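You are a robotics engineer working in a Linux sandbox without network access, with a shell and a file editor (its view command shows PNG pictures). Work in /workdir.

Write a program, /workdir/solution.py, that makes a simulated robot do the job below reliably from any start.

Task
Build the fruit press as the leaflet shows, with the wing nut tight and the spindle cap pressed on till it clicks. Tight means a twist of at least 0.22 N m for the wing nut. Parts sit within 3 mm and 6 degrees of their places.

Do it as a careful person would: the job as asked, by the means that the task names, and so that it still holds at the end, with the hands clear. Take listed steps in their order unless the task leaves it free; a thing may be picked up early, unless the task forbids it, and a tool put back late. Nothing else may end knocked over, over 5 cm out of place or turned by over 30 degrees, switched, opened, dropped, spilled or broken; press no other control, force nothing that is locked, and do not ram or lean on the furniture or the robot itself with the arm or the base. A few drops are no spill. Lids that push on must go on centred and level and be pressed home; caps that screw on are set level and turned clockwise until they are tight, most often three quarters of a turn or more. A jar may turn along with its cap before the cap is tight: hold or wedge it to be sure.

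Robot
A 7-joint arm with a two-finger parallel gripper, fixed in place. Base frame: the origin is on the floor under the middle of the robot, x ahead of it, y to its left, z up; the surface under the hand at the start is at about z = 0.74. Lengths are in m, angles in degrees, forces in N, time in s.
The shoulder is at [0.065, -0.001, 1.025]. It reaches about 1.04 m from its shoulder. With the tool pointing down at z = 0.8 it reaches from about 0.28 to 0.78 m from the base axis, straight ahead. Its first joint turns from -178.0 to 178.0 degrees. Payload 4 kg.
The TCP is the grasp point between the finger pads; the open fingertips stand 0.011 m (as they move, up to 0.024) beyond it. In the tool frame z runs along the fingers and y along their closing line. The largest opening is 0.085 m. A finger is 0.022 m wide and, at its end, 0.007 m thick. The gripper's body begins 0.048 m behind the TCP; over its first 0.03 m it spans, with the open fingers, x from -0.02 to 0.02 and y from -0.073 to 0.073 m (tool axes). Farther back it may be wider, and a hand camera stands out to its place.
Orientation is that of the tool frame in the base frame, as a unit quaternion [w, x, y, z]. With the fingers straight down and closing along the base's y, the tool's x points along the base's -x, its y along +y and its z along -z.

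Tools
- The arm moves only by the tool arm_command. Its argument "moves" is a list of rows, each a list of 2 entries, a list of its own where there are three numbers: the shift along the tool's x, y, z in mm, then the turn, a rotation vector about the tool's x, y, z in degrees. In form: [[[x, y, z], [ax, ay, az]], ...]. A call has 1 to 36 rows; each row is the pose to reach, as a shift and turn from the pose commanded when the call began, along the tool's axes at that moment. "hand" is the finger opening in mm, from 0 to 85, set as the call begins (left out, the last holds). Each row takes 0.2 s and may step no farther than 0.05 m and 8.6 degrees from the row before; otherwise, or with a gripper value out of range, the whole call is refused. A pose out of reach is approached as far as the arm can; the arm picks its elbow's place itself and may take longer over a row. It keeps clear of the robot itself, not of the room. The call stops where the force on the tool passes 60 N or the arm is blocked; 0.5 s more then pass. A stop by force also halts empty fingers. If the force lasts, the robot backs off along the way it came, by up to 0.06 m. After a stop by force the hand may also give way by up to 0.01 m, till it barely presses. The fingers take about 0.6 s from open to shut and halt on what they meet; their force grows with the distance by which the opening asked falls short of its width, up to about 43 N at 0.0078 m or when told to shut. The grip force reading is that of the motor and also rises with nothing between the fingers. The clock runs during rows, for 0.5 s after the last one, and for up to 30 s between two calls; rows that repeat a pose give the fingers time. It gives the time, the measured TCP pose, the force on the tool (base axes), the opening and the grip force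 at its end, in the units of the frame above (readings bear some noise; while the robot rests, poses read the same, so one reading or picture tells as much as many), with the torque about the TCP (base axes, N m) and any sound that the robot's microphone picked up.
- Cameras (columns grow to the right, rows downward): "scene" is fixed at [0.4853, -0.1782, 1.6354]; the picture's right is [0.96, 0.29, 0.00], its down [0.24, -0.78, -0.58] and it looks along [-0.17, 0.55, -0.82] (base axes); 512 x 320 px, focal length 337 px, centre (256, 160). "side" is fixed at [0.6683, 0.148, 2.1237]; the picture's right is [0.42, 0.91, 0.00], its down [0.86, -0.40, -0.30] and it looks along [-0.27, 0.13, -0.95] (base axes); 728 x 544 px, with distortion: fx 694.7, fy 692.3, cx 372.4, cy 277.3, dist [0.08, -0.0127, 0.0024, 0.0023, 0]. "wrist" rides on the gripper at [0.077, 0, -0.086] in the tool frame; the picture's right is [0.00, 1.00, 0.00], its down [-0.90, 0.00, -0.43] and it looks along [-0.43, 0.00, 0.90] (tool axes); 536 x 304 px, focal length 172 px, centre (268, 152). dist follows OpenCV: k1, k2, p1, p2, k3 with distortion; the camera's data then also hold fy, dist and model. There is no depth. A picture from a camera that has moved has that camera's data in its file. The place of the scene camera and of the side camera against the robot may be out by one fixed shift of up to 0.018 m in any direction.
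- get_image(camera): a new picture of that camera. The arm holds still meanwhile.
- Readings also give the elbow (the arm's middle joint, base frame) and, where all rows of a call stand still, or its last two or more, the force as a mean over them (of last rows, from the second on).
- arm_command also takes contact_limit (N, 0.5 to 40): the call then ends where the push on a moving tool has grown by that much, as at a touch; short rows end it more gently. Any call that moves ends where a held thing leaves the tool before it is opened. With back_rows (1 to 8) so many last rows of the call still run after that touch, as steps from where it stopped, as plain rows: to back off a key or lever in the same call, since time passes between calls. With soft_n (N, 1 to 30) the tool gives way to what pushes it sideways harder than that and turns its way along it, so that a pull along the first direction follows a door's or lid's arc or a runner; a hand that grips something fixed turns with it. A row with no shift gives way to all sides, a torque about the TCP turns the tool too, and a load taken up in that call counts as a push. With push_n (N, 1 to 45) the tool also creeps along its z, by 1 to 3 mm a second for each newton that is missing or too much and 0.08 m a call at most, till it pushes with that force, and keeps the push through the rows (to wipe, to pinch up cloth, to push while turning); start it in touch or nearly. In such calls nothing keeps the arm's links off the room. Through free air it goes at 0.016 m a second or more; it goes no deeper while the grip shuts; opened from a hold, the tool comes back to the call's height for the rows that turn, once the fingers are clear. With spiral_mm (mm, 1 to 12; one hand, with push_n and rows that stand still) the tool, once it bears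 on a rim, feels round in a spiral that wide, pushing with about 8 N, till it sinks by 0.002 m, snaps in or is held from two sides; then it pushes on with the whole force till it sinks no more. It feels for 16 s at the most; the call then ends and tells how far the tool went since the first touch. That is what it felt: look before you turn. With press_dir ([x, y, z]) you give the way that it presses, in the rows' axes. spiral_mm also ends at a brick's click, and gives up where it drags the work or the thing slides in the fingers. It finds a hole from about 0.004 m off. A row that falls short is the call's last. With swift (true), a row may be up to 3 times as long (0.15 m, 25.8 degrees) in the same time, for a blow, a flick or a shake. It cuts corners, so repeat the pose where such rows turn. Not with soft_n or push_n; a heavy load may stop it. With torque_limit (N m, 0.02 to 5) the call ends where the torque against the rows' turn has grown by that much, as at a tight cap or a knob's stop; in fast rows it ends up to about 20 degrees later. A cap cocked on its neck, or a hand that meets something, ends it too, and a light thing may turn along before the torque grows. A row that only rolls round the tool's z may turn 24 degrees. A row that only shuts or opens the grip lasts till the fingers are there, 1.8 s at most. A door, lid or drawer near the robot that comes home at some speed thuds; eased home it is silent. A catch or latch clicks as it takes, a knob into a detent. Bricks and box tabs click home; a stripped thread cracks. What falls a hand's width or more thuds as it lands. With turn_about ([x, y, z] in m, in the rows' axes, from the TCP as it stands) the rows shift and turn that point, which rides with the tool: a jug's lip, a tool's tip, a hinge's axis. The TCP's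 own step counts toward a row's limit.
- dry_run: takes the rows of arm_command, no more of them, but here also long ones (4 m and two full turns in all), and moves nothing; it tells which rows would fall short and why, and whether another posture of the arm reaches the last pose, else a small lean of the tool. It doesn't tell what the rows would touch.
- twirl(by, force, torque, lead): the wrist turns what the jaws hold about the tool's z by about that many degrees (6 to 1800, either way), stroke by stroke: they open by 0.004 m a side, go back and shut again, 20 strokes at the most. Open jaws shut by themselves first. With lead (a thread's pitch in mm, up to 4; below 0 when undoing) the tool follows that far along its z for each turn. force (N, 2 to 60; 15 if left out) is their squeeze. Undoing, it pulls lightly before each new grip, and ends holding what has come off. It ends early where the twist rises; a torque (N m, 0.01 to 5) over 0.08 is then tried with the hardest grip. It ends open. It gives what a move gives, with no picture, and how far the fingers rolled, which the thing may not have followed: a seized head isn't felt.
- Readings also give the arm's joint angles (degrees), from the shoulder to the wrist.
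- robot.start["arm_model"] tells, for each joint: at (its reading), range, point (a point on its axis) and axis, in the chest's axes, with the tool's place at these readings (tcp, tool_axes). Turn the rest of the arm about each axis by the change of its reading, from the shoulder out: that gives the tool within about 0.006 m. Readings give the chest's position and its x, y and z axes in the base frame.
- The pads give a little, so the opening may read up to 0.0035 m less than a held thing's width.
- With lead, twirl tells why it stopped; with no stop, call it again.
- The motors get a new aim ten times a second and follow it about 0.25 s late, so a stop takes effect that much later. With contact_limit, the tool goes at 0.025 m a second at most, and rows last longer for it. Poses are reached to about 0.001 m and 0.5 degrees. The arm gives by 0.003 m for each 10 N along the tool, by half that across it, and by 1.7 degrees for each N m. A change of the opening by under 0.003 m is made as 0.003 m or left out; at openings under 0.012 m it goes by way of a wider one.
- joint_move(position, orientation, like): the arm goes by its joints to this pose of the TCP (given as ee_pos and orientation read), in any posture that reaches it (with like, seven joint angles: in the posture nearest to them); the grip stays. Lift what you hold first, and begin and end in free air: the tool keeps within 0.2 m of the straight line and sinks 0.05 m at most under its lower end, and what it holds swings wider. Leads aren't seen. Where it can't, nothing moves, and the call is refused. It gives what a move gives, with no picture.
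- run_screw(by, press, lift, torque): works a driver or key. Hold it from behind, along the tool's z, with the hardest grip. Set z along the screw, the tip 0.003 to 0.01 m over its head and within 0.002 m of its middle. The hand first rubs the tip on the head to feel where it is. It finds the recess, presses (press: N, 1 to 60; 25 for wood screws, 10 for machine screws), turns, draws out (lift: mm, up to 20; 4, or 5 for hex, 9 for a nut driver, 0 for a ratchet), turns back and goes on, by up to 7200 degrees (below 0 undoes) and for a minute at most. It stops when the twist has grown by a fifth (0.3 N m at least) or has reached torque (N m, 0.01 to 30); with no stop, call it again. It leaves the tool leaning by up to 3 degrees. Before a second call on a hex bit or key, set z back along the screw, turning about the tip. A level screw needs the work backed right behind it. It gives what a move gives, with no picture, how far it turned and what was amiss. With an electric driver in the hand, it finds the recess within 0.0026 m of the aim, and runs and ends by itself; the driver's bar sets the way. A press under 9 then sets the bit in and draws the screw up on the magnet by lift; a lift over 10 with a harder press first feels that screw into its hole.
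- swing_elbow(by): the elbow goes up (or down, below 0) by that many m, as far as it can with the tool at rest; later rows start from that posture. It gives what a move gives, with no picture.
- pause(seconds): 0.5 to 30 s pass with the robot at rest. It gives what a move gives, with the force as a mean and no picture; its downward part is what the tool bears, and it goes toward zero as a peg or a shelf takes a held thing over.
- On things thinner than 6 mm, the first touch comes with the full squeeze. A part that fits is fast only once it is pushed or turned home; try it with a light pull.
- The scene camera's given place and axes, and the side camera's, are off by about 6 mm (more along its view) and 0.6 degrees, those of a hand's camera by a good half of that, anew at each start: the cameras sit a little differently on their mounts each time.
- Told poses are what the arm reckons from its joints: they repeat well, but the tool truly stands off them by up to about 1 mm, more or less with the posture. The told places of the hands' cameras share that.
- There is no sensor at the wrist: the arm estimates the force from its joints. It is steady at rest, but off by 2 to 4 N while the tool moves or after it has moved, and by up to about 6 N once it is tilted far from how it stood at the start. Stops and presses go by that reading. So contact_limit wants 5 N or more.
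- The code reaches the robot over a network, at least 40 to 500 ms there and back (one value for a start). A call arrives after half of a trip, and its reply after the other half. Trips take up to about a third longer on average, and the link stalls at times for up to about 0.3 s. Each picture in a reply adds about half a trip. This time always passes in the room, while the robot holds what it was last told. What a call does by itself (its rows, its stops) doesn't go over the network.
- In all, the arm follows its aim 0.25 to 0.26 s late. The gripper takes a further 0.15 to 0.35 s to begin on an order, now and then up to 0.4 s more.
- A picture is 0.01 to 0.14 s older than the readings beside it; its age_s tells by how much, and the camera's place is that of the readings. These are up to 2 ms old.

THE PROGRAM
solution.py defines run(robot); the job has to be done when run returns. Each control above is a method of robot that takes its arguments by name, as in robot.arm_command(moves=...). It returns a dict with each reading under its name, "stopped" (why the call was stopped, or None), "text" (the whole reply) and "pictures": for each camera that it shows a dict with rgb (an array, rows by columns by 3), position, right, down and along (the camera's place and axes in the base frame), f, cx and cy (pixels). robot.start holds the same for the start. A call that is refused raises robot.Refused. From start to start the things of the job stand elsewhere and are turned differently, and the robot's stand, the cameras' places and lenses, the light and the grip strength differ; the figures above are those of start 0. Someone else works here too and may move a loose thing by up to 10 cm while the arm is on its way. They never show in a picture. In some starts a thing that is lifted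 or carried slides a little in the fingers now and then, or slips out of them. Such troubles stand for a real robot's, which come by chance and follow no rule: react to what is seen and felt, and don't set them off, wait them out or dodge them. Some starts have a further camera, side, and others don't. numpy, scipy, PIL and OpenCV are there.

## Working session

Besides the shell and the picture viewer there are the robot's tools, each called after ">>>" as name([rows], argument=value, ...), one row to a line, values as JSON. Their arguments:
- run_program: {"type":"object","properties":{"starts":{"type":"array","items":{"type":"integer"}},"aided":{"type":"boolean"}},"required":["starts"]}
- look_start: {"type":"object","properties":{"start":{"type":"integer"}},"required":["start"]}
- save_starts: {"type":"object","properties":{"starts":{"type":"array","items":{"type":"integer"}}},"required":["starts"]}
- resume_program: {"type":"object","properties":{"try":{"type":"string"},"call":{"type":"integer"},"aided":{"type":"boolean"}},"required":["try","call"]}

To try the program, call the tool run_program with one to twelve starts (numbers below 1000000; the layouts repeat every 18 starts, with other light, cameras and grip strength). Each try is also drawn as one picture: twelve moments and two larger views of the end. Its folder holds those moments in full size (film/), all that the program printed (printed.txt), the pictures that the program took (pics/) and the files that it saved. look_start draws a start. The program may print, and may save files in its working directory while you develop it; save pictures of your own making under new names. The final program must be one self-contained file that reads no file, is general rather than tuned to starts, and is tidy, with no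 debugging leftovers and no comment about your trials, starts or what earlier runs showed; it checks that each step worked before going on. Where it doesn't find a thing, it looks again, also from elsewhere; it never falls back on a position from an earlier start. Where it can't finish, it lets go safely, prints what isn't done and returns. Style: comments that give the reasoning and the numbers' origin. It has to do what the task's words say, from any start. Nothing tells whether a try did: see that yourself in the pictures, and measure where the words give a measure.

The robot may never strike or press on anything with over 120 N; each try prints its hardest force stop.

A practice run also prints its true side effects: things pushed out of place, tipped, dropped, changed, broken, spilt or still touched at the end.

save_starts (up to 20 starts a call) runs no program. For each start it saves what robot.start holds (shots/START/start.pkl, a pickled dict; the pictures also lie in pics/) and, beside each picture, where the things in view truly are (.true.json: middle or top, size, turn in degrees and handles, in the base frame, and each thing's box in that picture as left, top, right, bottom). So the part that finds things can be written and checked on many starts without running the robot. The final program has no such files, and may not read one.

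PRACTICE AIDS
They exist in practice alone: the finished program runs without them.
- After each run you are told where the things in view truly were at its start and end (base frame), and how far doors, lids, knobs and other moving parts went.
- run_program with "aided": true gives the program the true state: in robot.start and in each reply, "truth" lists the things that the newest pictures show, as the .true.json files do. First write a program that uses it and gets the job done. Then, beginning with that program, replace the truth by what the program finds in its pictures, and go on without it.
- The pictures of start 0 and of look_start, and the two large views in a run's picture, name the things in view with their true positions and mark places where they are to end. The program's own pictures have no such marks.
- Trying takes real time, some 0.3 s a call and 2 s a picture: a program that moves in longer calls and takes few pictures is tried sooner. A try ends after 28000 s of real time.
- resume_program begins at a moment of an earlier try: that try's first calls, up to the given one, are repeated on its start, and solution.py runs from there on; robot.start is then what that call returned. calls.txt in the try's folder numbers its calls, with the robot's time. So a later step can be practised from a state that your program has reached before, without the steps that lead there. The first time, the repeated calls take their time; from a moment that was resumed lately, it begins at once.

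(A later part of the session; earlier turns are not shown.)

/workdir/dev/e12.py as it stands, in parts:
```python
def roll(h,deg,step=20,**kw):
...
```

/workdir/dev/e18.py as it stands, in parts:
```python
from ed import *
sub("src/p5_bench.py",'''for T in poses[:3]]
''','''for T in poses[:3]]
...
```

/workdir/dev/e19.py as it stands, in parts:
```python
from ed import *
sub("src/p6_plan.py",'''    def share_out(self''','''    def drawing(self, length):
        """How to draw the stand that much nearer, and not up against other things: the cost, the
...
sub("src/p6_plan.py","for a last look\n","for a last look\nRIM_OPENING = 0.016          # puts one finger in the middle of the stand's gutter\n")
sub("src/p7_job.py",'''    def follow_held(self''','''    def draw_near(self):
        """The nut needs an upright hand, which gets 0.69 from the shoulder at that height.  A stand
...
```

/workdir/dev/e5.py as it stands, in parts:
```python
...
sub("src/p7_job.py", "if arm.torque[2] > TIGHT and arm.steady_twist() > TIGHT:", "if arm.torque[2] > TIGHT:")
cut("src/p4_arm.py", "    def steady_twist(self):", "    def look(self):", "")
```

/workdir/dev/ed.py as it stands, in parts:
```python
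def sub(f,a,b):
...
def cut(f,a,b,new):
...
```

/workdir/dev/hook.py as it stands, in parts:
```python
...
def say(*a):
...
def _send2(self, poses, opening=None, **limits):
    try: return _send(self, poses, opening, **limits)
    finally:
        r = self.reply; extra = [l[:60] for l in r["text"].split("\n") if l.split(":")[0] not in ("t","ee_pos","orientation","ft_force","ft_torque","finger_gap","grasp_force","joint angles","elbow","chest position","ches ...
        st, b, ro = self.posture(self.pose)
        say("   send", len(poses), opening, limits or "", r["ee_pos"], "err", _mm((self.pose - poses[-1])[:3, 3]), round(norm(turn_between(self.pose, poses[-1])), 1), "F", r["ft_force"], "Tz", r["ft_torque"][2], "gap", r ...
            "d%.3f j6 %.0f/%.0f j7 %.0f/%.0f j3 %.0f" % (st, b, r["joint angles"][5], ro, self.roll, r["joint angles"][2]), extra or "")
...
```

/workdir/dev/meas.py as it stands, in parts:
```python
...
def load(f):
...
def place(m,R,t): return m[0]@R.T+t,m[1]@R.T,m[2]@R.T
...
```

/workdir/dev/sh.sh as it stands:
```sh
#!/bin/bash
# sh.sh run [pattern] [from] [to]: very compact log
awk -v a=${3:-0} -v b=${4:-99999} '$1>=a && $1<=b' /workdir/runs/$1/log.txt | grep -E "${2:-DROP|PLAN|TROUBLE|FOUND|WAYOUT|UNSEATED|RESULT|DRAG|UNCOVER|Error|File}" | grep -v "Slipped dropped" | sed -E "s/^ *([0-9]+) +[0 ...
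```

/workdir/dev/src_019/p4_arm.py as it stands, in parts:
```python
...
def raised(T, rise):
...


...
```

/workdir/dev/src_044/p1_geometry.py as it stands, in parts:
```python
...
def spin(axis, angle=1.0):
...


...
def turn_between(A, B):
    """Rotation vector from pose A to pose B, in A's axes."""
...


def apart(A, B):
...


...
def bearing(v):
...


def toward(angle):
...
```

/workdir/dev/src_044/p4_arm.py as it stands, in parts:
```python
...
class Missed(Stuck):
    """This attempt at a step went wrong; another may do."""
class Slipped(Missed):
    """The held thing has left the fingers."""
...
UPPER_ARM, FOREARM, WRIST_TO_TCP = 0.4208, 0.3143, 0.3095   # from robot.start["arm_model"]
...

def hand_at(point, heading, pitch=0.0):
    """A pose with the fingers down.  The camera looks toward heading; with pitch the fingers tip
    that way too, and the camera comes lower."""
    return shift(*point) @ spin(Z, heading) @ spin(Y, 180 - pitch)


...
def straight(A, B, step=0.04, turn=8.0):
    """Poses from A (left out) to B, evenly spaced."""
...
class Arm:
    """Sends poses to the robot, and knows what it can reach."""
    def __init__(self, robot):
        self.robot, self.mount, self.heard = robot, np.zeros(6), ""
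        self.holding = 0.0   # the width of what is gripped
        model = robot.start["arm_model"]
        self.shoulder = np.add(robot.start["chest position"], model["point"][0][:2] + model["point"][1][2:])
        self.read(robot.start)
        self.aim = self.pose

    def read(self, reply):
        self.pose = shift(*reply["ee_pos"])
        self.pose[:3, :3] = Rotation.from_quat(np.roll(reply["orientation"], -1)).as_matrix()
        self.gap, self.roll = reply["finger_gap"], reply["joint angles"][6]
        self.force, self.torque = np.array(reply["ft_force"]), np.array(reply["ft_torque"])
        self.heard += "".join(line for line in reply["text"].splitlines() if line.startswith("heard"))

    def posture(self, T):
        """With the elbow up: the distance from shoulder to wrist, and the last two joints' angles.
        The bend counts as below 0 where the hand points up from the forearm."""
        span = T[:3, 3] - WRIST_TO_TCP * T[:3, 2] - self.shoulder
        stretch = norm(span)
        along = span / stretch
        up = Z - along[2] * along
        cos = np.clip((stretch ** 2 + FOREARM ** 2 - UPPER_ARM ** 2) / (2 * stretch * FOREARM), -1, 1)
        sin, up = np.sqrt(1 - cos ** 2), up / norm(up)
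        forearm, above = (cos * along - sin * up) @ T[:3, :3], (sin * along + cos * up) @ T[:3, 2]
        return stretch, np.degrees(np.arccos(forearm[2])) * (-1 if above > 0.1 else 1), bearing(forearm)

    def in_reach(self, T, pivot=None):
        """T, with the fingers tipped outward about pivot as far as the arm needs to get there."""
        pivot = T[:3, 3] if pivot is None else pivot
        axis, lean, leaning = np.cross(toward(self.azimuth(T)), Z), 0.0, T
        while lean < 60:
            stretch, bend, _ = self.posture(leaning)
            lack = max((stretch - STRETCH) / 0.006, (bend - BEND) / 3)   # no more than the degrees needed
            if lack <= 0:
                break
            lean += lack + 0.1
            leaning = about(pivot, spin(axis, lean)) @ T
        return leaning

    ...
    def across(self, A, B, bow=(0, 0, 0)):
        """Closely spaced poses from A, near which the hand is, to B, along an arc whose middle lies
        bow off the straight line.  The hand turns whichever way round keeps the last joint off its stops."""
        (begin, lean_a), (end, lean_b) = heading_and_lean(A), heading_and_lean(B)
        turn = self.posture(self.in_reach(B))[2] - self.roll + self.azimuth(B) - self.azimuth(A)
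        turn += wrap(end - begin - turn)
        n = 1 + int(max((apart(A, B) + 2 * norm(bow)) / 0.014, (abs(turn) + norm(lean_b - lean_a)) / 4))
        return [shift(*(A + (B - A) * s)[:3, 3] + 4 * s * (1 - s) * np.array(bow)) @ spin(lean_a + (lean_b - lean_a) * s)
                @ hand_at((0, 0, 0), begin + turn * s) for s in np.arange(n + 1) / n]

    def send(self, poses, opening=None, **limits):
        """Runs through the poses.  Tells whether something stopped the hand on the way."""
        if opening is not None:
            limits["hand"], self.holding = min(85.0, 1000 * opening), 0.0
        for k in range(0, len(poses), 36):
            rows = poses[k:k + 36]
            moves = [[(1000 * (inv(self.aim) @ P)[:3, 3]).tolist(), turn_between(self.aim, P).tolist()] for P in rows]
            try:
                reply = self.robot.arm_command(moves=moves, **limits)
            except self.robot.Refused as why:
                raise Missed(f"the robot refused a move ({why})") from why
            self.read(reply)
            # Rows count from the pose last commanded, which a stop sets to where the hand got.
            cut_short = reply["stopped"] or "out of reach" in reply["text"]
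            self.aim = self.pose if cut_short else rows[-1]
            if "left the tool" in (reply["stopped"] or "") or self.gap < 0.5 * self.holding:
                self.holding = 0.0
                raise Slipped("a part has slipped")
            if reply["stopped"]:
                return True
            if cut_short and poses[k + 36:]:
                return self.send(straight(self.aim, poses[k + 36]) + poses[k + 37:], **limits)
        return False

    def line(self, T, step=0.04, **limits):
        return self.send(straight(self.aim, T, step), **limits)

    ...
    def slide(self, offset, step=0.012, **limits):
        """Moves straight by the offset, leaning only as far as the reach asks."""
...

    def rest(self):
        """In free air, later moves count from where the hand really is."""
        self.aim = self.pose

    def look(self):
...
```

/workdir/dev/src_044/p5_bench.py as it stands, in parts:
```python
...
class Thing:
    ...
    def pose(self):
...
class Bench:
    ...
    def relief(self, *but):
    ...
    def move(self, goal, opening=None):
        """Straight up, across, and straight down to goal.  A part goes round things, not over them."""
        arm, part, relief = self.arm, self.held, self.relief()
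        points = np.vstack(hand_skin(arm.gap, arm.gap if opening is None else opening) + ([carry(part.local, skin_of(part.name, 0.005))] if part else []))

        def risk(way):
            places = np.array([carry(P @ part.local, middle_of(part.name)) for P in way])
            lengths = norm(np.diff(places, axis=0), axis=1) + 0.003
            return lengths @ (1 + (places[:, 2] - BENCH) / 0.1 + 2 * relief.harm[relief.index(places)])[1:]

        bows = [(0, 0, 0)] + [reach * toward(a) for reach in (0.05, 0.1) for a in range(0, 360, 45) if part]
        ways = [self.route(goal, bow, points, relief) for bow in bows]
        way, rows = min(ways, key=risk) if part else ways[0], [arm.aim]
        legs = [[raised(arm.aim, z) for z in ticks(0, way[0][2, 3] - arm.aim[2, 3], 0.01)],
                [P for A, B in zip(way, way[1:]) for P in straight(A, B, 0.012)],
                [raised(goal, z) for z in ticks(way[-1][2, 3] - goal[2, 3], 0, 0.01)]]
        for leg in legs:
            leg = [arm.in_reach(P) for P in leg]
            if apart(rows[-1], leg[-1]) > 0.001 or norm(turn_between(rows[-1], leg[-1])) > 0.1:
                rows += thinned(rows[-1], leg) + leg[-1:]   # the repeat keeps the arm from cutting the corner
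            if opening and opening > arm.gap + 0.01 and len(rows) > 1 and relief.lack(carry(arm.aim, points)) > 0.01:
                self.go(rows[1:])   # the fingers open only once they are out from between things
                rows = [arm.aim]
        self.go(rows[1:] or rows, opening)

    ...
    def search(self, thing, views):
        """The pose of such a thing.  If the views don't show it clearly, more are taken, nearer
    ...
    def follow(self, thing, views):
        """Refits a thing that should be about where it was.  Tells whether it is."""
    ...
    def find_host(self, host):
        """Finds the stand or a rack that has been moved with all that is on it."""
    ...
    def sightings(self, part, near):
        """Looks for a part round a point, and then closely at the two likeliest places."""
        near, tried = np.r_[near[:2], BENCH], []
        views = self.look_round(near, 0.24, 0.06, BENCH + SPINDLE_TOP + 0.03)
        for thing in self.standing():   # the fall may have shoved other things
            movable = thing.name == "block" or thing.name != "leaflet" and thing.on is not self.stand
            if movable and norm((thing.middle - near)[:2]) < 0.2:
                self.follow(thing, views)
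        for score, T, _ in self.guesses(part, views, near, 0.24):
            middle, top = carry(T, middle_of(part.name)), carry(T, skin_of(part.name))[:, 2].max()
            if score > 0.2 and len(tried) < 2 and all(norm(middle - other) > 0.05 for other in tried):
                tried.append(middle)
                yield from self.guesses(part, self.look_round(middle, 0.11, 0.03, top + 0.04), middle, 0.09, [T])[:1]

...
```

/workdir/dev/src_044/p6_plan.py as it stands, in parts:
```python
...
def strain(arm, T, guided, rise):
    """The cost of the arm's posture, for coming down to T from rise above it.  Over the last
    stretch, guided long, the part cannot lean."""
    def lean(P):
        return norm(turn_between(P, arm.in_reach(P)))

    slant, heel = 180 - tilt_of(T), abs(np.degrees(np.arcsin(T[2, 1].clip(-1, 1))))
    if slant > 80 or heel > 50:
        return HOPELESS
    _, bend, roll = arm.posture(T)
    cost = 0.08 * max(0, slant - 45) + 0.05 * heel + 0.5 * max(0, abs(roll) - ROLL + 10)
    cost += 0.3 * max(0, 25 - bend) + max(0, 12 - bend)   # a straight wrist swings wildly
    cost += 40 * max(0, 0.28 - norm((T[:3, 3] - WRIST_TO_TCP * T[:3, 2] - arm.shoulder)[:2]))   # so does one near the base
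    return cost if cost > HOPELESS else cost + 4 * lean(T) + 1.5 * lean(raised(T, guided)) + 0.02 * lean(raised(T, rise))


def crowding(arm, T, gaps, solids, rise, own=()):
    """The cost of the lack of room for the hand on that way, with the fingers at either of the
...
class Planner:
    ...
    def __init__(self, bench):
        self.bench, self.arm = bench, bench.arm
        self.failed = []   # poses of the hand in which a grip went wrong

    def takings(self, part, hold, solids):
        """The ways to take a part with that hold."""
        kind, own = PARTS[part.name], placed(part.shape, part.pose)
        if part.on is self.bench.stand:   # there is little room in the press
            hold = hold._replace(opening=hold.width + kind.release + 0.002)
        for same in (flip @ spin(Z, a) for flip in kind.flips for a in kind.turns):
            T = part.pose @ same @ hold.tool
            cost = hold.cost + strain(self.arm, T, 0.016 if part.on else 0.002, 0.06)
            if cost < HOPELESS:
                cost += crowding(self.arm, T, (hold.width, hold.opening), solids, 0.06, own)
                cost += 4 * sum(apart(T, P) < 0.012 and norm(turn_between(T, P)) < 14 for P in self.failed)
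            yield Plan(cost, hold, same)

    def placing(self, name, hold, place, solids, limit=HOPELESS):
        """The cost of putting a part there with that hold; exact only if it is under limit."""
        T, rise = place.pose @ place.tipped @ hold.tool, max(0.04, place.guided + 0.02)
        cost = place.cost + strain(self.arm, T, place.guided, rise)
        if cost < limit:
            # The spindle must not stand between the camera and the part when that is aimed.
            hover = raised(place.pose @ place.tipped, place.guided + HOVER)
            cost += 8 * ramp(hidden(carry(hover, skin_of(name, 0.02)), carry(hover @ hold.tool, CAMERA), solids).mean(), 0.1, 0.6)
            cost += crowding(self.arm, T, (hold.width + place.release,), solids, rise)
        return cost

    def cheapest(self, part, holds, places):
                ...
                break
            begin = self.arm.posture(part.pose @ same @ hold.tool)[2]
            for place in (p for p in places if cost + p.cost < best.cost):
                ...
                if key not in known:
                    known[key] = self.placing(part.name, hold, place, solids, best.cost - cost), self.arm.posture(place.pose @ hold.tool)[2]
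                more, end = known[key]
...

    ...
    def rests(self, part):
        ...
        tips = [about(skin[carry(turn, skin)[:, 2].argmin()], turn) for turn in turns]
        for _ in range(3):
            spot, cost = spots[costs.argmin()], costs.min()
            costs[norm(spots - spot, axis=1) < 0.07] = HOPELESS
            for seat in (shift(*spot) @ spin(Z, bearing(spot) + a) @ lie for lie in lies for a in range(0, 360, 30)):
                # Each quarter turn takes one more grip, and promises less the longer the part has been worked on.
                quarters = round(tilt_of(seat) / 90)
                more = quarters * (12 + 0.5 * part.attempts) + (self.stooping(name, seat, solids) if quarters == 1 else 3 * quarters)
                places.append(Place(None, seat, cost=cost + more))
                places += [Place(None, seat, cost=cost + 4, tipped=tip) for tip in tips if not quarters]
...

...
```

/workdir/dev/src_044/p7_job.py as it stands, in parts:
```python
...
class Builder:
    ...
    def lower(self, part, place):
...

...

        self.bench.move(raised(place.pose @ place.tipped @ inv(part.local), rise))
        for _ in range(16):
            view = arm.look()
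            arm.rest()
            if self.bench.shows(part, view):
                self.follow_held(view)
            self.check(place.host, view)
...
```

```bash
cd /workdir/dev; cat > e90.py <<'E'
from ed import *
f="src/p4_arm.py"
sub(f,'''        self.holding = 0.0   # the width of what is gripped
''','''        self.holding = 0.0   # the width of what is gripped
        self.short = False   # whether the last move was out of reach
''')
sub(f,'''self.gap, self.roll = reply["finger_gap"], reply["joint angles"][6]''','''self.gap, (self.bend, self.roll) = reply["finger_gap"], reply["joint angles"][5:]''')
cut(f,'''    def send(self, poses''','''    def line(self''','''    def order(self, command, end, **arguments):
        """Makes a move that should come to the pose end.  Tells whether something stopped it."""
        try:
            reply = command(**arguments)
        except self.robot.Refused as why:
            raise Missed(f"the robot refused a move ({why})") from why
        self.read(reply)
        self.short = "out of reach" in reply["text"]
        # Rows count from the pose last commanded, which a stop sets to where the hand got.
        self.aim = self.pose if reply["stopped"] or self.short else end
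        if "left the tool" in (reply["stopped"] or "") or self.gap < 0.5 * self.holding:
            self.holding = 0.0
            raise Slipped("a part has slipped")
        return bool(reply["stopped"])

    def send(self, poses, opening=None, **limits):
        """Runs through the poses.  Tells whether something stopped the hand on the way."""
        if opening is not None:
            limits["hand"], self.holding = min(85.0, 1000 * opening), 0.0
        while poses:
            rows, poses = poses[:36], poses[36:]
            moves = [[(1000 * (inv(self.aim) @ P)[:3, 3]).tolist(), turn_between(self.aim, P).tolist()] for P in rows]
            if self.order(self.robot.arm_command, rows[-1], moves=moves, **limits):
                return True
            if self.short and poses:
                poses = straight(self.aim, poses[0]) + poses[1:]
        return False

''')
sub(f,'''    def rest(self):''','''    def unwind(self):
        """A wrist that has bent through straight soon meets its stops, and rows cannot undo that.
        So the arm rises well over everything, and goes back to its usual posture by its joints."""
        self.slide(max(1.1 - self.aim[2, 3], 0.01) * Z)
        if self.pose[2, 3] < 1.03:
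            raise Missed("the arm is cramped")
        azimuth = self.azimuth(self.pose)
        T = hand_at(self.shoulder + 0.45 * toward(azimuth) + 0.09 * Z, azimuth + 180)
        quaternion = np.roll(Rotation.from_matrix(T[:3, :3]).as_quat(), 1)
        self.order(self.robot.joint_move, T, position=T[:3, 3].tolist(), orientation=quaternion.tolist(), like=[azimuth, 20, 0, 80, 0, 80, 0])

    def rest(self):''')
f="src/p5_bench.py"
sub(f,'''        arm, part, relief = self.arm, self.held, self.relief()
        points =''','''        arm, part, relief = self.arm, self.held, self.relief()
        if arm.bend < 5 or arm.short:
            arm.unwind()
        points =''')
sub(f,'''            if movable and norm((thing.middle - near)[:2]) < 0.2:
                self.follow(thing, views)
''','''            if movable and norm((thing.middle - near)[:2]) < 0.2 and not self.follow(thing, views) and thing is self.stand:
                self.find_host(thing)
                self.follow(thing, views)
''')
f="src/p7_job.py"
sub(f,'''        for _ in range(16):
            view = arm.look()
''','''        for _ in range(16):
            if arm.short and apart(arm.pose, raised(place.pose @ place.tipped @ inv(part.local), rise)) > 0.02:
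                raise Missed(f"the arm does not get the {part.name} over its place")
            view = arm.look()
''')
E
python3 e90.py; cd ..; sed -n '/def order/,/def line/p' src/p4_arm.py; cat dev/ed.py; cat dev/resume.py dev/cfg.py | head -80
```

```text
    def order(self, command, end, **arguments):
        """Makes a move that should come to the pose end.  Tells whether something stopped it."""
        try:
            reply = command(**arguments)
        except self.robot.Refused as why:
            raise Missed(f"the robot refused a move ({why})") from why
        self.read(reply)
        self.short = "out of reach" in reply["text"]
        # Rows count from the pose last commanded, which a stop sets to where the hand got.
        self.aim = self.pose if reply["stopped"] or self.short else end
        if "left the tool" in (reply["stopped"] or "") or self.gap < 0.5 * self.holding:
            self.holding = 0.0
            raise Slipped("a part has slipped")
        return bool(reply["stopped"])

    def send(self, poses, opening=None, **limits):
        """Runs through the poses.  Tells whether something stopped the hand on the way."""
        if opening is not None:
            limits["hand"], self.holding = min(85.0, 1000 * opening), 0.0
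        while poses:
            rows, poses = poses[:36], poses[36:]
            moves = [[(1000 * (inv(self.aim) @ P)[:3, 3]).tolist(), turn_between(self.aim, P).tolist()] for P in rows]
            if self.order(self.robot.arm_command, rows[-1], moves=moves, **limits):
                return True
            if self.short and poses:
                poses = straight(self.aim, poses[0]) + poses[1:]
        return False

    def line(self, T, step=0.04, **limits):
def sub(f,a,b):
    f='/workdir/'+f; s=open(f).read(); assert s.count(a)==1,(f,a,s.count(a)); open(f,'w').write(s.replace(a,b))
def cut(f,a,b,new):
    f='/workdir/'+f; s=open(f).read(); i=s.index(a); j=s.index(b,i) if b else len(s); open(f,'w').write(s[:i]+new+s[j:])


# ---- practice: resume from an earlier state and let parts fall again and again
import random as _random
_D = {"left": 0, "res": []}
def _drop_in(arm, part, r):
    old = arm.send
    def send(rows, opening=None, **k):
        del arm.send
        rows = [P for A, B in zip([arm.aim] + rows, rows) for P in straight(A, B, 0.02)]
        d = [norm((P - _S["bench"].stand.pose)[:2, 3]) for P in rows]
        n = r.choice([k + 1 for k in range(len(rows) - 1) if _NEAR[0] < d[k] < _NEAR[1]] or [max(1, len(rows) // 2)])
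        old(rows[:n]); old([rows[n - 1]] * 2, arm.gap + 0.012); say("DROP", part.name, np.round(part.middle, 3), "row", n, len(rows))
        raise Slipped("dropped")
    arm.send = send
class _Over(Exception): pass
_lower0 = Builder.lower
def _lower_drop(self, part, place):
    if place.host is self.bench.stand and part is _D["part"]:
        if _D["n0"]: say("RESULT ok", part.name, _S["n"] - _D["n0"]); _D["res"].append(part.name + "+"); _D["n0"] = 0
        if _D["left"] > 0:
            _D["left"] -= 1; _D["n0"] = _S["n"]; part.attempts, part.finds = 0, []
            _drop_in(self.arm, part, _D["r"])
    return _lower0(self, part, place)
Builder.lower = _lower_drop
_look3 = Arm.look
def _look4(self):
    if _S["n"] > _CAP: raise _Over
    return _look3(self)
Arm.look = _look4
def _resumed(robot):
    s = min(_STATES, key=lambda s: norm(s["tool"][:3, 3] - robot.start["ee_pos"]))
    robot.start = dict(robot.start); robot.start.setdefault("arm_model", s["model"]); robot.start.setdefault("chest position", s["chest"])
    B = Builder(robot); b = _S["bench"] = B.bench; B.arm.mount = s["mount"]; _D["r"] = _random.Random(_SEED + int(s["tool"][0, 3] * 1e6))
    b.things = [Thing(t[0], t[1]) for t in s["things"]]
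    for t, x in zip(b.things, s["things"]):
        if x[2] is not None: t.put(x[1], b.things[x[2]])
    b.stand = b.named("stand")[0]; b.ground = np.vstack([carry(t[1], skin_of(t[0], 0.02)) for t in s["first"]])
    if s.get('lost'): b.named(s['lost'])[0].lost = True
    try:
        for name, kind in PARTS.items():
            if name == "stave":
                on = [next((t for t in b.named(name) if t.on is b.stand and apart(t.local, slot) < 0.005), None) for slot in SLOTS]
                free = [t for t in b.named(name) if t not in on]
                jobs = [(t or free.pop(int(np.argmin([apart(f.pose, b.stand.pose) for f in free]))), slot) for t, slot in zip(on, SLOTS)]
            else: jobs = [(b.named(name)[0], shift(z=kind.low))]
            for part, seat in jobs:
                B.jobs.append((part, seat))
                if part.on is b.stand: part.local = seat @ spin(Z, bearing(part.local[:3, 0]) * (name != "stave"))
                if B.is_seated(part, seat): continue
                if name not in _DROPS: return
                _D.update(part=part, left=_DROPS[name], n0=0)
                try: B.catch_up()
                except Stuck as e:
                    say("RESULT FAILED", name, _S["n"] - _D["n0"], e); _D["res"].append(name + "-"); B.leave(); b.knocks = 0; B.jobs.pop()
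                    if part.lost: b.things.remove(part)
                    if name not in ("stave", "collar"): return
    except _Over: say("RESULT CAPPED")
    finally: print(*_D["res"])
def _run(robot): _resumed(robot)

_DROPS, _SEED, _CAP, _NEAR = {"collar": 2, "nut": 0, "cap": 2}, 11, 480, (0.025, 0.05)
```

```bash
cd /workdir/dev; cat > e91.py <<'E'
from ed import *
f="src/p4_arm.py"
sub(f,'''        self.short = False   # whether the last move was out of reach
''','''        self.short = 0.0     # by how much the last move was out of reach
''')
sub(f,'''        self.short = "out of reach" in reply["text"]
''','''        self.short = apart(self.pose, end) if "out of reach" in reply["text"] else 0.0
''')
sub("src/p5_bench.py","arm.bend < 5 or arm.short:","arm.bend < 5 or arm.short > 0.02:")
sub("src/p7_job.py",'''arm.short and apart(arm.pose, raised(place.pose @ place.tipped @ inv(part.local), rise)) > 0.02:''','''arm.short > 0.02:''')
E
python3 e91.py; cd ..; cat >> dev/hook.py <<'E'
_unw = Arm.unwind
def _unw2(self):
    say("UNWIND", self.bend, round(self.short, 3)); _unw(self); say("UNWOUND", self.reply["joint angles"], self.gap)
Arm.unwind = _unw2
E
# keep the run() wrapper last
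./mk.sh dev/hook.py dev/drop3.py
```

```text
2275 solution.py
```

>>> run_program(starts=[8012,8013])

```text
start 8012: the program ran to its end; ended at 437 s after 191 calls; force stops 0; side effects: none; picture: runs/047_start8012/film.png
truly, at the start (base frame, m): press stand middle [0.435, 0.518, 0.847], turned -46.0 degrees; drain disc middle [0.259, 0.429, 0.752], turned 148.0 degrees; pressing plate middle [0.67, 0.153, 0.782], turned -28.0 degrees; basket hoop middle [0.08, 0.732, 0.748], turned 110.0 degrees; pressing block middle [0.598, 0.456, 0.75], turned -15.0 degrees; thrust collar middle [0.339, 0.637, 0.745], turned 16.0 degrees; oak stave middle [0.307, 0.718, 0.793], turned -45.0 degrees; oak stave middle [0.687, 0.358, 0.793], turned -46.0 degrees; oak stave middle [0.214, 0.624, 0.793], turned -45.0 degrees; oak stave middle [0.592, 0.266, 0.793], turned -46.0 degrees; oak stave middle [0.719, 0.388, 0.793], turned -46.0 degrees; oak stave middle [0.245, 0.656, 0.793], turned -45.0 degrees; oak stave middle [0.624, 0.296, 0.793], turned -46.0 degrees; oak stave middle [0.152, 0.562, 0.793], turned -45.0 degrees; oak stave middle [0.276, 0.687, 0.793], turned -45.0 degrees; oak stave middle [0.655, 0.327, 0.793], turned -46.0 degrees
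truly, at the end (base frame, m): press stand middle [0.435, 0.518, 0.847], turned -46.0 degrees; drain disc middle [0.445, 0.528, 0.794], turned 128.0 degrees; pressing plate middle [0.67, 0.153, 0.782], turned -28.0 degrees; basket hoop middle [0.08, 0.732, 0.748], turned 110.0 degrees; pressing block middle [0.598, 0.456, 0.75], turned -15.0 degrees; thrust collar middle [0.339, 0.637, 0.745], turned 16.0 degrees; oak stave middle [0.307, 0.718, 0.793], turned -47.0 degrees; oak stave middle [0.486, 0.567, 0.829], turned -46.0 degrees; oak stave middle [0.214, 0.625, 0.794], turned -46.0 degrees; oak stave middle [0.485, 0.486, 0.829], turned -136.0 degrees; oak stave middle [0.719, 0.388, 0.793], turned -46.0 degrees; oak stave middle [0.322, 0.672, 0.764], turned 40.0 degrees; oak stave middle [0.5, 0.511, 0.829], turned -106.0 degrees; oak stave middle [0.152, 0.562, 0.793], turned -45.0 degrees; oak stave middle [0.461, 0.582, 0.829], turned -16.0 degrees; oak stave middle [0.501, 0.541, 0.829], turned -77.0 degrees
Stopped, as the stave does not get into its place.  Not fitted: stave, hoop, plate, block, collar, nut, cap
OPEN stave
t 437

start 8013: the program ran to its end; ended at 398 s after 210 calls; force stops 0; side effects: none; picture: runs/047_start8013/film.png
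truly, at the start (base frame, m): press stand middle [0.423, 0.511, 0.847], turned 21.0 degrees; drain disc middle [0.225, 0.388, 0.752], turned -50.0 degrees; pressing plate middle [0.731, 0.106, 0.782], turned 146.0 degrees; basket hoop middle [0.076, 0.741, 0.748], turned 87.0 degrees; pressing block middle [0.508, 0.357, 0.75], turned 43.0 degrees; thrust collar middle [0.382, 0.254, 0.745], turned -76.0 degrees; oak stave middle [0.256, 0.629, 0.793], turned -42.0 degrees; oak stave middle [0.617, 0.247, 0.793], turned -45.0 degrees; oak stave middle [0.167, 0.531, 0.793], turned -42.0 degrees; oak stave middle [0.524, 0.153, 0.793], turned -45.0 degrees; oak stave middle [0.648, 0.278, 0.793], turned -45.0 degrees; oak stave middle [0.197, 0.564, 0.793], turned -42.0 degrees; oak stave middle [0.555, 0.184, 0.793], turned -45.0 degrees; oak stave middle [0.108, 0.466, 0.793], turned -42.0 degrees; oak stave middle [0.227, 0.596, 0.793], turned -42.0 degrees; oak stave middle [0.586, 0.216, 0.793], turned -45.0 degrees
truly, at the end (base frame, m): press stand middle [0.423, 0.511, 0.847], turned 21.0 degrees; drain disc middle [0.418, 0.524, 0.794], turned -74.0 degrees; pressing plate middle [0.731, 0.106, 0.782], turned 146.0 degrees; basket hoop middle [0.076, 0.741, 0.748], turned 87.0 degrees; pressing block middle [0.508, 0.357, 0.75], turned 43.0 degrees; thrust collar middle [0.382, 0.254, 0.745], turned -76.0 degrees; oak stave middle [0.428, 0.581, 0.829], turned -9.0 degrees; oak stave middle [0.455, 0.569, 0.829], turned -39.0 degrees; oak stave middle [0.361, 0.533, 0.829], turned -99.0 degrees; oak stave middle [0.439, 0.469, 0.829], turned 21.0 degrees; oak stave middle [0.473, 0.544, 0.829], turned -69.0 degrees; oak stave middle [0.373, 0.561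, 0.829], turned 51.0 degrees; oak stave middle [0.463, 0.487, 0.829], turned 51.0 degrees; oak stave middle [0.382, 0.479, 0.829], turned -39.0 degrees; oak stave middle [0.398, 0.578, 0.829], turned 21.0 degrees; oak stave middle [0.476, 0.514, 0.829], turned -99.0 degrees
Stopped, as enough.  Not fitted: hoop, plate, block, collar, nut, cap
stave+24 
t 398
```

```bash
cd /workdir; W=230 dev/sh.sh 047_start8012 "DROP|PLAN|TROUBLE|FOUND|WAYOUT|UNSEATED|RESULT|DRAG|UNCOVER|Error|File|UNW|guesses" 90 | uniq -c | head -70
```

```text
      1 106 PLAN stave cost 2.9/.3 pitch -5 w 22 slant 5 [.687 .358 .794] -> stand [.487 .568 .782] tilt 0 .2s
      1 117 PLAN stave cost 2.9/.3 pitch -5 w 22 slant 5 [.276 .687 .794] -> stand [.461 .583 .782] tilt 0 .3s
      1 128 PLAN stave cost 1.8/.0 pitch 0 w 22 slant 0 [.245 .656 .794] -> stand [.431 .584 .782] tilt 0 .3s
      1 135 DROP stave [.432 .586 .902] row 10 16 off .060
      1 144 guesses .24 [138 140 142 144] [.432 .586 .74 ] [(.71 [.394 .547 .801] 90 -)
      1 152 guesses .09 [146 148 150 152] [.394 .547 .801] [(.73 [.395 .547 .801] 91 -)
      1 152 stave FOUND [.3946 .547 .801 ] 89 (- -)
      1 152 PLAN stave cost 9.8/3.9 pitch -50 w 22 slant 41 [.395 .547 .801] -> rack [.276 .687 .746] tilt 0 4.9s
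      1 160 TROUBLE Missed the arm does not get the stave over its place
      1 160 UNWIND 2.6 .039
      1 161 TROUBLE Missed the arm is cramped
      1 161 UNWIND -10.3 .133
      1 162 TROUBLE Missed the arm is cramped
      1 162 UNWIND -10.2 .133
      1 163 TROUBLE Missed the arm is cramped
      1 163 UNWIND -10.2 .133
      1 164 TROUBLE Missed the arm is cramped
      1 164 UNWIND -10.2 .133
      1 165 TROUBLE Missed the arm is cramped
      1 165 UNWIND -10.2 .133
      1 166 TROUBLE Missed the arm is cramped
      1 166 UNWIND -10.2 .133
      1 167 TROUBLE Missed the arm is cramped
      1 167 UNWIND -10.2 .133
      1 168 TROUBLE Missed the arm is cramped
      1 168 UNWIND -10.2 .133
      1 169 TROUBLE Missed the arm is cramped
      1 169 UNWIND -10.2 .133
      1 170 TROUBLE Missed the arm is cramped
      1 170 UNWIND -10.2 .133
      1 171 TROUBLE Missed the arm is cramped
      1 171 UNWIND -10.2 .133
      1 172 TROUBLE Missed the arm is cramped
      1 172 UNWIND -10.2 .133
      1 173 TROUBLE Missed the arm is cramped
      1 173 UNWIND -10.2 .133
      1 174 TROUBLE Missed the arm is cramped
      1 174 UNWIND -10.2 .133
      1 175 TROUBLE Missed the arm is cramped
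      1 175 UNWIND -10.2 .133
      1 176 TROUBLE Missed the arm is cramped
      1 176 UNWIND -10.2 .133
      1 177 TROUBLE Missed the arm is cramped
      1 177 UNWIND -10.2 .133
      1 178 TROUBLE Missed the arm is cramped
      1 178 UNWIND -10.2 .133
      1 179 TROUBLE Missed the arm is cramped
      1 179 UNWIND -10.2 .133
      1 180 TROUBLE Missed the arm is cramped
      1 180 UNWIND -10.2 .133
      1 181 TROUBLE Missed the arm is cramped
      1 181 UNWIND -10.2 .133
      1 182 TROUBLE Missed the arm is cramped
      1 182 UNWIND -10.2 .133
      1 183 TROUBLE Missed the arm is cramped
      1 183 UNWIND -10.2 .133
      1 184 TROUBLE Missed the arm is cramped
      1 184 UNWIND -10.2 .133
      1 185 TROUBLE Missed the arm is cramped
      1 185 UNWIND -10.2 .133
      1 186 TROUBLE Missed the arm is cramped
      1 186 UNWIND -10.2 .133
      1 187 TROUBLE Missed the arm is cramped
      1 187 TROUBLE Stuck the stave does not get into its place
      1 187 UNWIND -10.2 .133
      1 188 TROUBLE Missed the arm is cramped
```

View /workdir/runs/047_start8012/film.png

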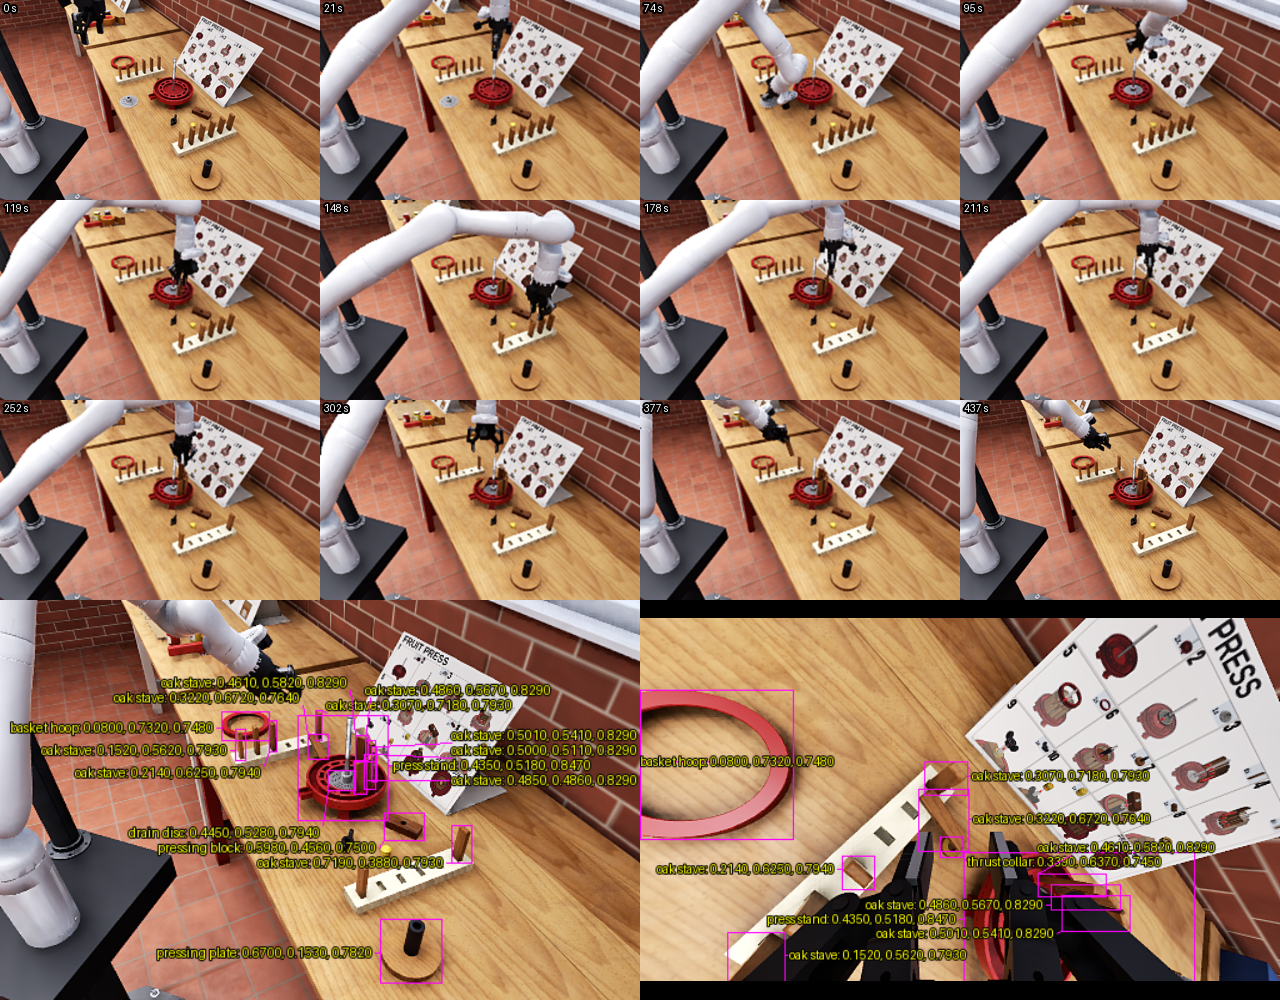

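```bash
cd /workdir; awk '($1>=152 && $1<=162) || $1>=187' runs/047_start8012/log.txt | cut -c1-260; sed -n '157,163p' runs/047_start8012/calls.txt | cut -c1-400; cat start0/pics/000_wrist.json | head -30; python3 - <<'E'
import pickle,glob
f=sorted(glob.glob('shots/*/start.pkl'))[0]; s=pickle.load(open(f,'rb')); print(s['arm_model'])
E
```

```text
152 314.3  guesses 0.09 [146, 148, 150, 152] [0.394 0.547 0.801] [(0.73, [0.395, 0.547, 0.801], 91, None), (0.72, [0.395, 0.547, 0.801], 89, None)] 8s
152 314.3 FIND stave FOUND [0.3946 0.547  0.801 ] 89 (None, None)
152 314.3 PLAN stave cost 9.8/3.9 pitch -50 w 22 slant 41 [0.395 0.547 0.801] -> rack [0.276 0.687 0.746] tilt 0 4.9s
154 338.6    send 47 0.034  [0.3938, 0.5013, 0.8508] err [0.1, -0.3, -0.5] 0.2 F [-1.1, 0.3, 1.7] Tz 0.03 gap 0.0343 d0.449 j6 28/34 j7 -58/-56 j3 10 
155 338.6  follow stave True share (0.76, 0.68) ([0.0, 0.4, 1.2], [0.1, 0.0, -0.0]) [0.3943 0.5482 0.801 ] 
156 341.4    send 7 None {'contact_limit': 9} [0.3931, 0.5029, 0.8226] err [-0.3, 0.1, 0.4] 0.3 F [0.2, 0.1, 0.7] Tz -0.03 gap 0.0343 d0.446 j6 28/34 j7 -49/-50 j3 9 
157 342.8    send 1 0  [0.3939, 0.5033, 0.8227] err [0.5, 0.5, 0.5] 0.3 F [0.9, 0.0, 0.3] Tz -0.05 gap 0.0218 d0.447 j6 28/34 j7 -49/-50 j3 9 
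158 344.0    send 2 None  [0.3934, 0.5033, 0.8473] err [0.0, 0.5, 1.1] 0.2 F [-1.0, -0.6, -0.2] Tz -0.16 gap 0.0218 d0.450 j6 28/34 j7 -57/-56 j3 10 
160 352.4    send 38 None  [0.2579, 0.6343, 0.8775] err [-2.5, -37.0, 13.3] 48.0 F [1.0, -0.6, 0.2] Tz 0.27 gap 0.0218 d0.467 j6 20/3 j7 -83/-174 j3 34 ['out of reach, approached as far as the arm can: row 1 (row 1']
160 352.4 TROUBLE Missed the arm does not get the stave over its place
160 352.4 UNWIND 2.6 0.039
161 356.3    send 19 None  [0.2585, 0.6348, 0.9673] err [0.6, 0.5, -132.7] 0.1 F [0.8, 0.5, -0.8] Tz 0.26 gap 0.0218 d0.489 j6 21/-10 j7 -44/-172 j3 34 ['out of reach, approached as far as the arm can: row 8 (row 8']
161 356.3 TROUBLE Missed the arm is cramped
161 356.3 UNWIND -10.3 0.133
162 358.9    send 12 None  [0.2582, 0.6348, 0.9668] err [-0.3, 0.0, -133.2] 0.0 F [0.8, 0.4, -0.7] Tz 0.26 gap 0.0218 d0.489 j6 21/-10 j7 -44/-172 j3 34 ['out of reach, approached as far as the arm can: row 1 (row 1']
162 358.9 TROUBLE Missed the arm is cramped
162 358.9 UNWIND -10.2 0.133
187 425.1    send 12 None  [0.2582, 0.6348, 0.9668] err [0.0, 0.0, -133.2] 0.0 F [0.7, 0.4, -0.7] Tz 0.25 gap 0.0218 d0.489 j6 21/-10 j7 -44/-172 j3 34 ['out of reach, approached as far as the arm can: row 1 (row 1']
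187 425.1 TROUBLE Missed the arm is cramped
187 425.1 TROUBLE Stuck the stave does not get into its place
187 425.1 UNWIND -10.2 0.133
188 427.8    send 12 None  [0.2582, 0.6348, 0.9668] err [0.0, 0.0, -133.2] 0.0 F [0.7, 0.4, -0.8] Tz 0.24 gap 0.0218 d0.489 j6 21/-10 j7 -44/-172 j3 34 ['out of reach, approached as far as the arm can: row 1 (row 1']
188 427.8 TROUBLE Missed the arm is cramped
189 433.6    send 25 None {'contact_limit': 9} [0.2593, 0.634, 0.849] err [1.1, -0.8, 182.2] 1.2 F [1.6, 0.5, 2.8] Tz 0.19 gap 0.0218 d0.463 j6 -20/6 j7 -94/-175 j3 31 ['out of reach, approached as far as the arm can: row 11 (row ']
190 435.0    send 1 0.0338  [0.26, 0.6343, 0.8509] err [0.7, 0.3, 1.9] 0.3 F [1.1, 0.6, 5.0] Tz 0.1 gap 0.0335 d0.464 j6 -19/6 j7 -93/-175 j3 30 
191 437.3    send 7 None  [0.2593, 0.634, 0.9279] err [0.0, 0.0, -1.1] 0.0 F [0.0, 0.0, 0.8] Tz -0.04 gap 0.0339 d0.477 j6 18/-4 j7 -58/-173 j3 31 
191 437.3 END
157 342.8 s arm_command
158 344.0 s arm_command
159 351.3 s arm_command
160 352.4 s arm_command
161 356.3 s arm_command
162 358.9 s arm_command
163 361.5 s arm_command
{"position": [0.0469, 0.443, 1.1308], "right": [-0.0003, 1.0, 0.0022], "down": [0.9026, -0.0006, 0.4305], "along": [0.4305, 0.002, -0.9026], "f": 172.4, "cx": 268.0, "cy": 152.0, "age_s": 0.047}{'at': [81.43, 19.46, -0.27, 82.88, 0.07, 77.58, 98.3], 'range': [[-175.0, 175.0], [-126.0, 126.0], [-175.0, 175.0], [2.0, 145.0], [-175.0, 175.0], [-117.0, 117.0], [-175.0, 175.0]], 'point': [[0.06, 0.0, -0.1284], [0.0653, -0.0008, 0.0], [0.0821, 0.0676, 0.1984], [0.0862, 0.1378, 0.3967], [0.1092, 0.3402, 0.3522], [0.124, 0.4426, 0.3296], [0.1238, 0.4429, 0.1621]], 'axis': [[0.0, 0.0, 1.0], [-0.9888, 0.149, 0.0], [-0.0496, -0.3295, -0.9429], [-0.9895, 0.1445, 0.0016], [-0.1409, -0.9667, 0.2137],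 [-0.9895, 0.1443, 0.0004], [0.0002, -0.0015, 1.0]], 'slides': [False, False, False, False, False, False, False], 'tcp': [0.1238, 0.4431, 0.0201], 'tool_axes': [[-1.0, -0.0001, 0.0002], [-0.0001, 1.0, 0.0015], [-0.0002, 0.0015, -1.0]]}
```

```bash
cd /workdir/dev; cat > t70.py <<'E'
import pickle,glob,re,numpy as np
from numpy.linalg import norm
UA,FA,W=0.4208,0.3143,0.3095; sh=np.array([0.06,0,1.025])
def least(T):
    span=T[:3,3]-W*T[:3,2]-sh; s=norm(span); b=np.degrees(np.arccos(np.clip((s*s+FA*FA-UA*UA)/(2*s*FA),-1,1)))
    return np.degrees(np.arccos(span@T[:3,2]/s))-b
for r in sorted(glob.glob('../runs/039*')+glob.glob('../runs/04[0-47]*')):
    try: rec=pickle.load(open(r+'/rec.pkl','rb'))
    except Exception: continue
    real={}
    last=None
    for l in open(r+'/log.txt'):
        m=re.search(r"j6 (-?\d+)/(-?\d+) j7 (-?\d+)/(-?\d+) j3 (-?\d+)",l)
        if m: real[int(l.split()[0])+1]=tuple(map(int,m.groups()))
    v=sorted((round(least(x['tool'])),x['n'],real.get(x['n'])) for x in rec if x['n']<300 or '8012' not in r)
    print(r[8:],[a for a in v[:3] if a[0]<22])
E
python3 t70.py | grep -v '\[\]'
```

```text
039_start5004 [(11, 47, (35, 28, 70, 74, 19)), (13, 20, (40, 39, -28, -28, -1))]
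039_start5008 [(20, 21, (30, 24, 90, 102, 14))]
039_start5009 [(14, 320, (31, 18, -74, -91, -24)), (16, 300, (34, 23, -74, -87, -23)), (16, 340, (34, 21, -74, -90, -27))]
040_start5014 [(20, 20, (43, 65, -26, -16, 36))]
041_start7006 [(20, 21, (30, 37, 90, 84, -13))]
041_start7014 [(7, 334, (22, 8, -13, -62, -32)), (10, 270, (23, 36, -103, -95, 24))]
043_start8010 [(12, 20, (40, 40, -27, -27, 1))]
043_start8012 [(20, 102, (36, 46, 72, 66, -19))]
043_start8013 [(9, 45, (36, 23, 38, 46, 22)), (9, 1368, (-9, 7, -25, -18, -173)), (10, 1337, (-14, -14, 25, -150, -42))]
043_start8014 [(20, 21, (30, 23, 89, 104, 16))]
043_start8015 [(20, 424, (30, 21, -29, -91, -42))]
043_start8018 [(14, 62, (42, 31, 45, 50, 20))]
043_start8020 [(20, 20, (43, 35, -27, -34, -14))]
043_start8021 [(3, 138, (33, 31, 48, 48, 3))]
044_start8012 [(0, 167, (14, 1, 110, 79, -23)), (10, 247, (28, -12, -107, 99, 29)), (16, 162, (51, 44, -20, -23, -11))]
044_start8019 [(1, 408, (21, 1, -118, -81, 34))]
044_start8023 [(0, 172, (19, 0, -120, 14, 28))]
047_start8012 [(6, 155, (28, 34, -58, -56, 10))]
```

```bash
cd /workdir/dev; cat > e92.py <<'E'
from ed import *
f="src/p4_arm.py"
cut(f,'''        self.slide(max(1.1 - self.aim''','''        azimuth = self.azimuth(self.pose)''','''        for _ in range(3):
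            self.slide(max(1.1 - self.aim[2, 3], 0.01) * Z)
            if self.pose[2, 3] > 1.03:
                break
            self.line(self.aim @ spin(Z, self.roll / 2))   # the last joint comes off its stop
        else:
            raise Missed("the arm is cramped")
''')
cut(f,'''    def posture(self, T):''','''    def in_reach''','''    def posture(self, T):
        """How the arm stands with the hand at T and the elbow up."""
        span = T[:3, 3] - WRIST_TO_TCP * T[:3, 2] - self.shoulder
        stretch = norm(span)
        along = span / stretch
        up = Z - along[2] * along
        cos = np.clip((stretch ** 2 + FOREARM ** 2 - UPPER_ARM ** 2) / (2 * stretch * FOREARM), -1, 1)
        sin, up = np.sqrt(1 - cos ** 2), up / norm(up)
        forearm, above = (cos * along - sin * up) @ T[:3, :3], (sin * along + cos * up) @ T[:3, 2]
        bend, to_span, cone = np.degrees(np.arccos(np.clip((forearm[2], along @ T[:3, 2], cos), -1, 1)))
        return Posture(stretch, -bend if above > 0.1 else bend, bearing(forearm), to_span - cone)

''')
sub(f,'''def hand_at(point''','''class Posture(NamedTuple):
    stretch: float      # from shoulder to wrist
    bend: float         # the last joint but one; below 0 where the hand points up from the forearm
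    roll: float         # the last joint
    least_bend: float   # what the bend can come to if the arm swings its elbow aside


def hand_at(point''')
sub(f,"stretch, bend, _ = self.posture(leaning)","stretch, bend, *_ = self.posture(leaning)")
sub(f,"self.posture(self.in_reach(B))[2]","self.posture(self.in_reach(B)).roll")
f="src/p6_plan.py"
sub(f,"_, bend, roll = arm.posture(T)","_, bend, roll, least_bend = arm.posture(T)")
sub(f,'''    cost += 0.3 * max(0, 25 - bend) + max(0, 12 - bend)   # a straight wrist swings wildly
''','''    cost += 0.3 * max(0, 25 - bend) + max(0, 12 - bend) + 0.4 * max(0, 15 - least_bend)   # a straight wrist swings wildly
''')
sub(f,"self.arm.posture(part.pose @ same @ hold.tool)[2]","self.arm.posture(part.pose @ same @ hold.tool).roll")
sub(f,"self.arm.posture(place.pose @ hold.tool)[2]","self.arm.posture(place.pose @ hold.tool).roll")
sub(f,'''        self.failed = []   # poses of the hand in which a grip went wrong
''','''        self.failed = []   # poses of the hand in which a grip went wrong, or which it did not get to

    def misgiving(self, T):
        return 4 * sum(apart(T, P) < 0.012 and norm(turn_between(T, P)) < 14 for P in self.failed)
''')
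sub(f,'''                cost += crowding(self.arm, T, (hold.width, hold.opening), solids, 0.06, own)
                cost += 4 * sum(apart(T, P) < 0.012 and norm(turn_between(T, P)) < 14 for P in self.failed)
''','''                cost += crowding(self.arm, T, (hold.width, hold.opening), solids, 0.06, own) + self.misgiving(T)
''')
sub(f,'''            cost += crowding(self.arm, T, (hold.width + place.release,), solids, rise)
''','''            cost += crowding(self.arm, T, (hold.width + place.release,), solids, rise) + self.misgiving(T)
''')
sub("src/p7_job.py",'''            if arm.short > 0.02:
''','''            if arm.short > 0.02:
                self.planner.failed.append(place.pose @ place.tipped @ inv(part.local))
''')
sub("dev/hook.py","st, b, ro = self.posture(self.pose)","st, b, ro, _ = self.posture(self.pose)")
E
python3 e92.py; grep -n "posture" ../src/*.py t64.py lib.py | cut -c1-150; cat > jm.py <<'E'

def run(robot):
    robot.start = dict(robot.start)
    robot.start.setdefault("arm_model", {"point": [[0.06, 0, 0], [0, 0, 0]]}); robot.start.setdefault("chest position", [0, 0, 1.025])
    arm = Arm(robot); arm.holding = arm.gap
    o = arm.order
    def order(*a, **k):
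        try: return o(*a, **k)
        finally: print(np.round(arm.pose[:3, 3], 3), arm.bend, arm.roll, round(arm.short, 3), arm.gap)
    arm.order = order
    try: arm.unwind()
    except Stuck as e: print(e)
E
cd ..; ./mk.sh dev/jm.py
```

```text
../src/p4_arm.py:86:    def posture(self, T):
../src/p4_arm.py:103:            stretch, bend, *_ = self.posture(leaning)
../src/p4_arm.py:118:        turn = self.posture(self.in_reach(B)).roll - self.roll + self.azimuth(B) - self.azimuth(A)
../src/p4_arm.py:171:        So the arm rises well over everything, and goes back to its usual posture by its joints."""
../src/p6_plan.py:115:    """The cost of the arm's posture, for coming down to T from rise above it.  Over the last
../src/p6_plan.py:123:    _, bend, roll, least_bend = arm.posture(T)
../src/p6_plan.py:184:            begin = self.arm.posture(part.pose @ same @ hold.tool).roll
../src/p6_plan.py:188:                    known[key] = self.placing(part.name, hold, place, solids, best.cost - cost), self.arm.posture(place.pose @ h
lib.py:58:    if v is not None: a.pose=a.aim=v.tool; a.gap=v.gap; a.roll=a.posture(v.tool)[2]
2140 solution.py
```

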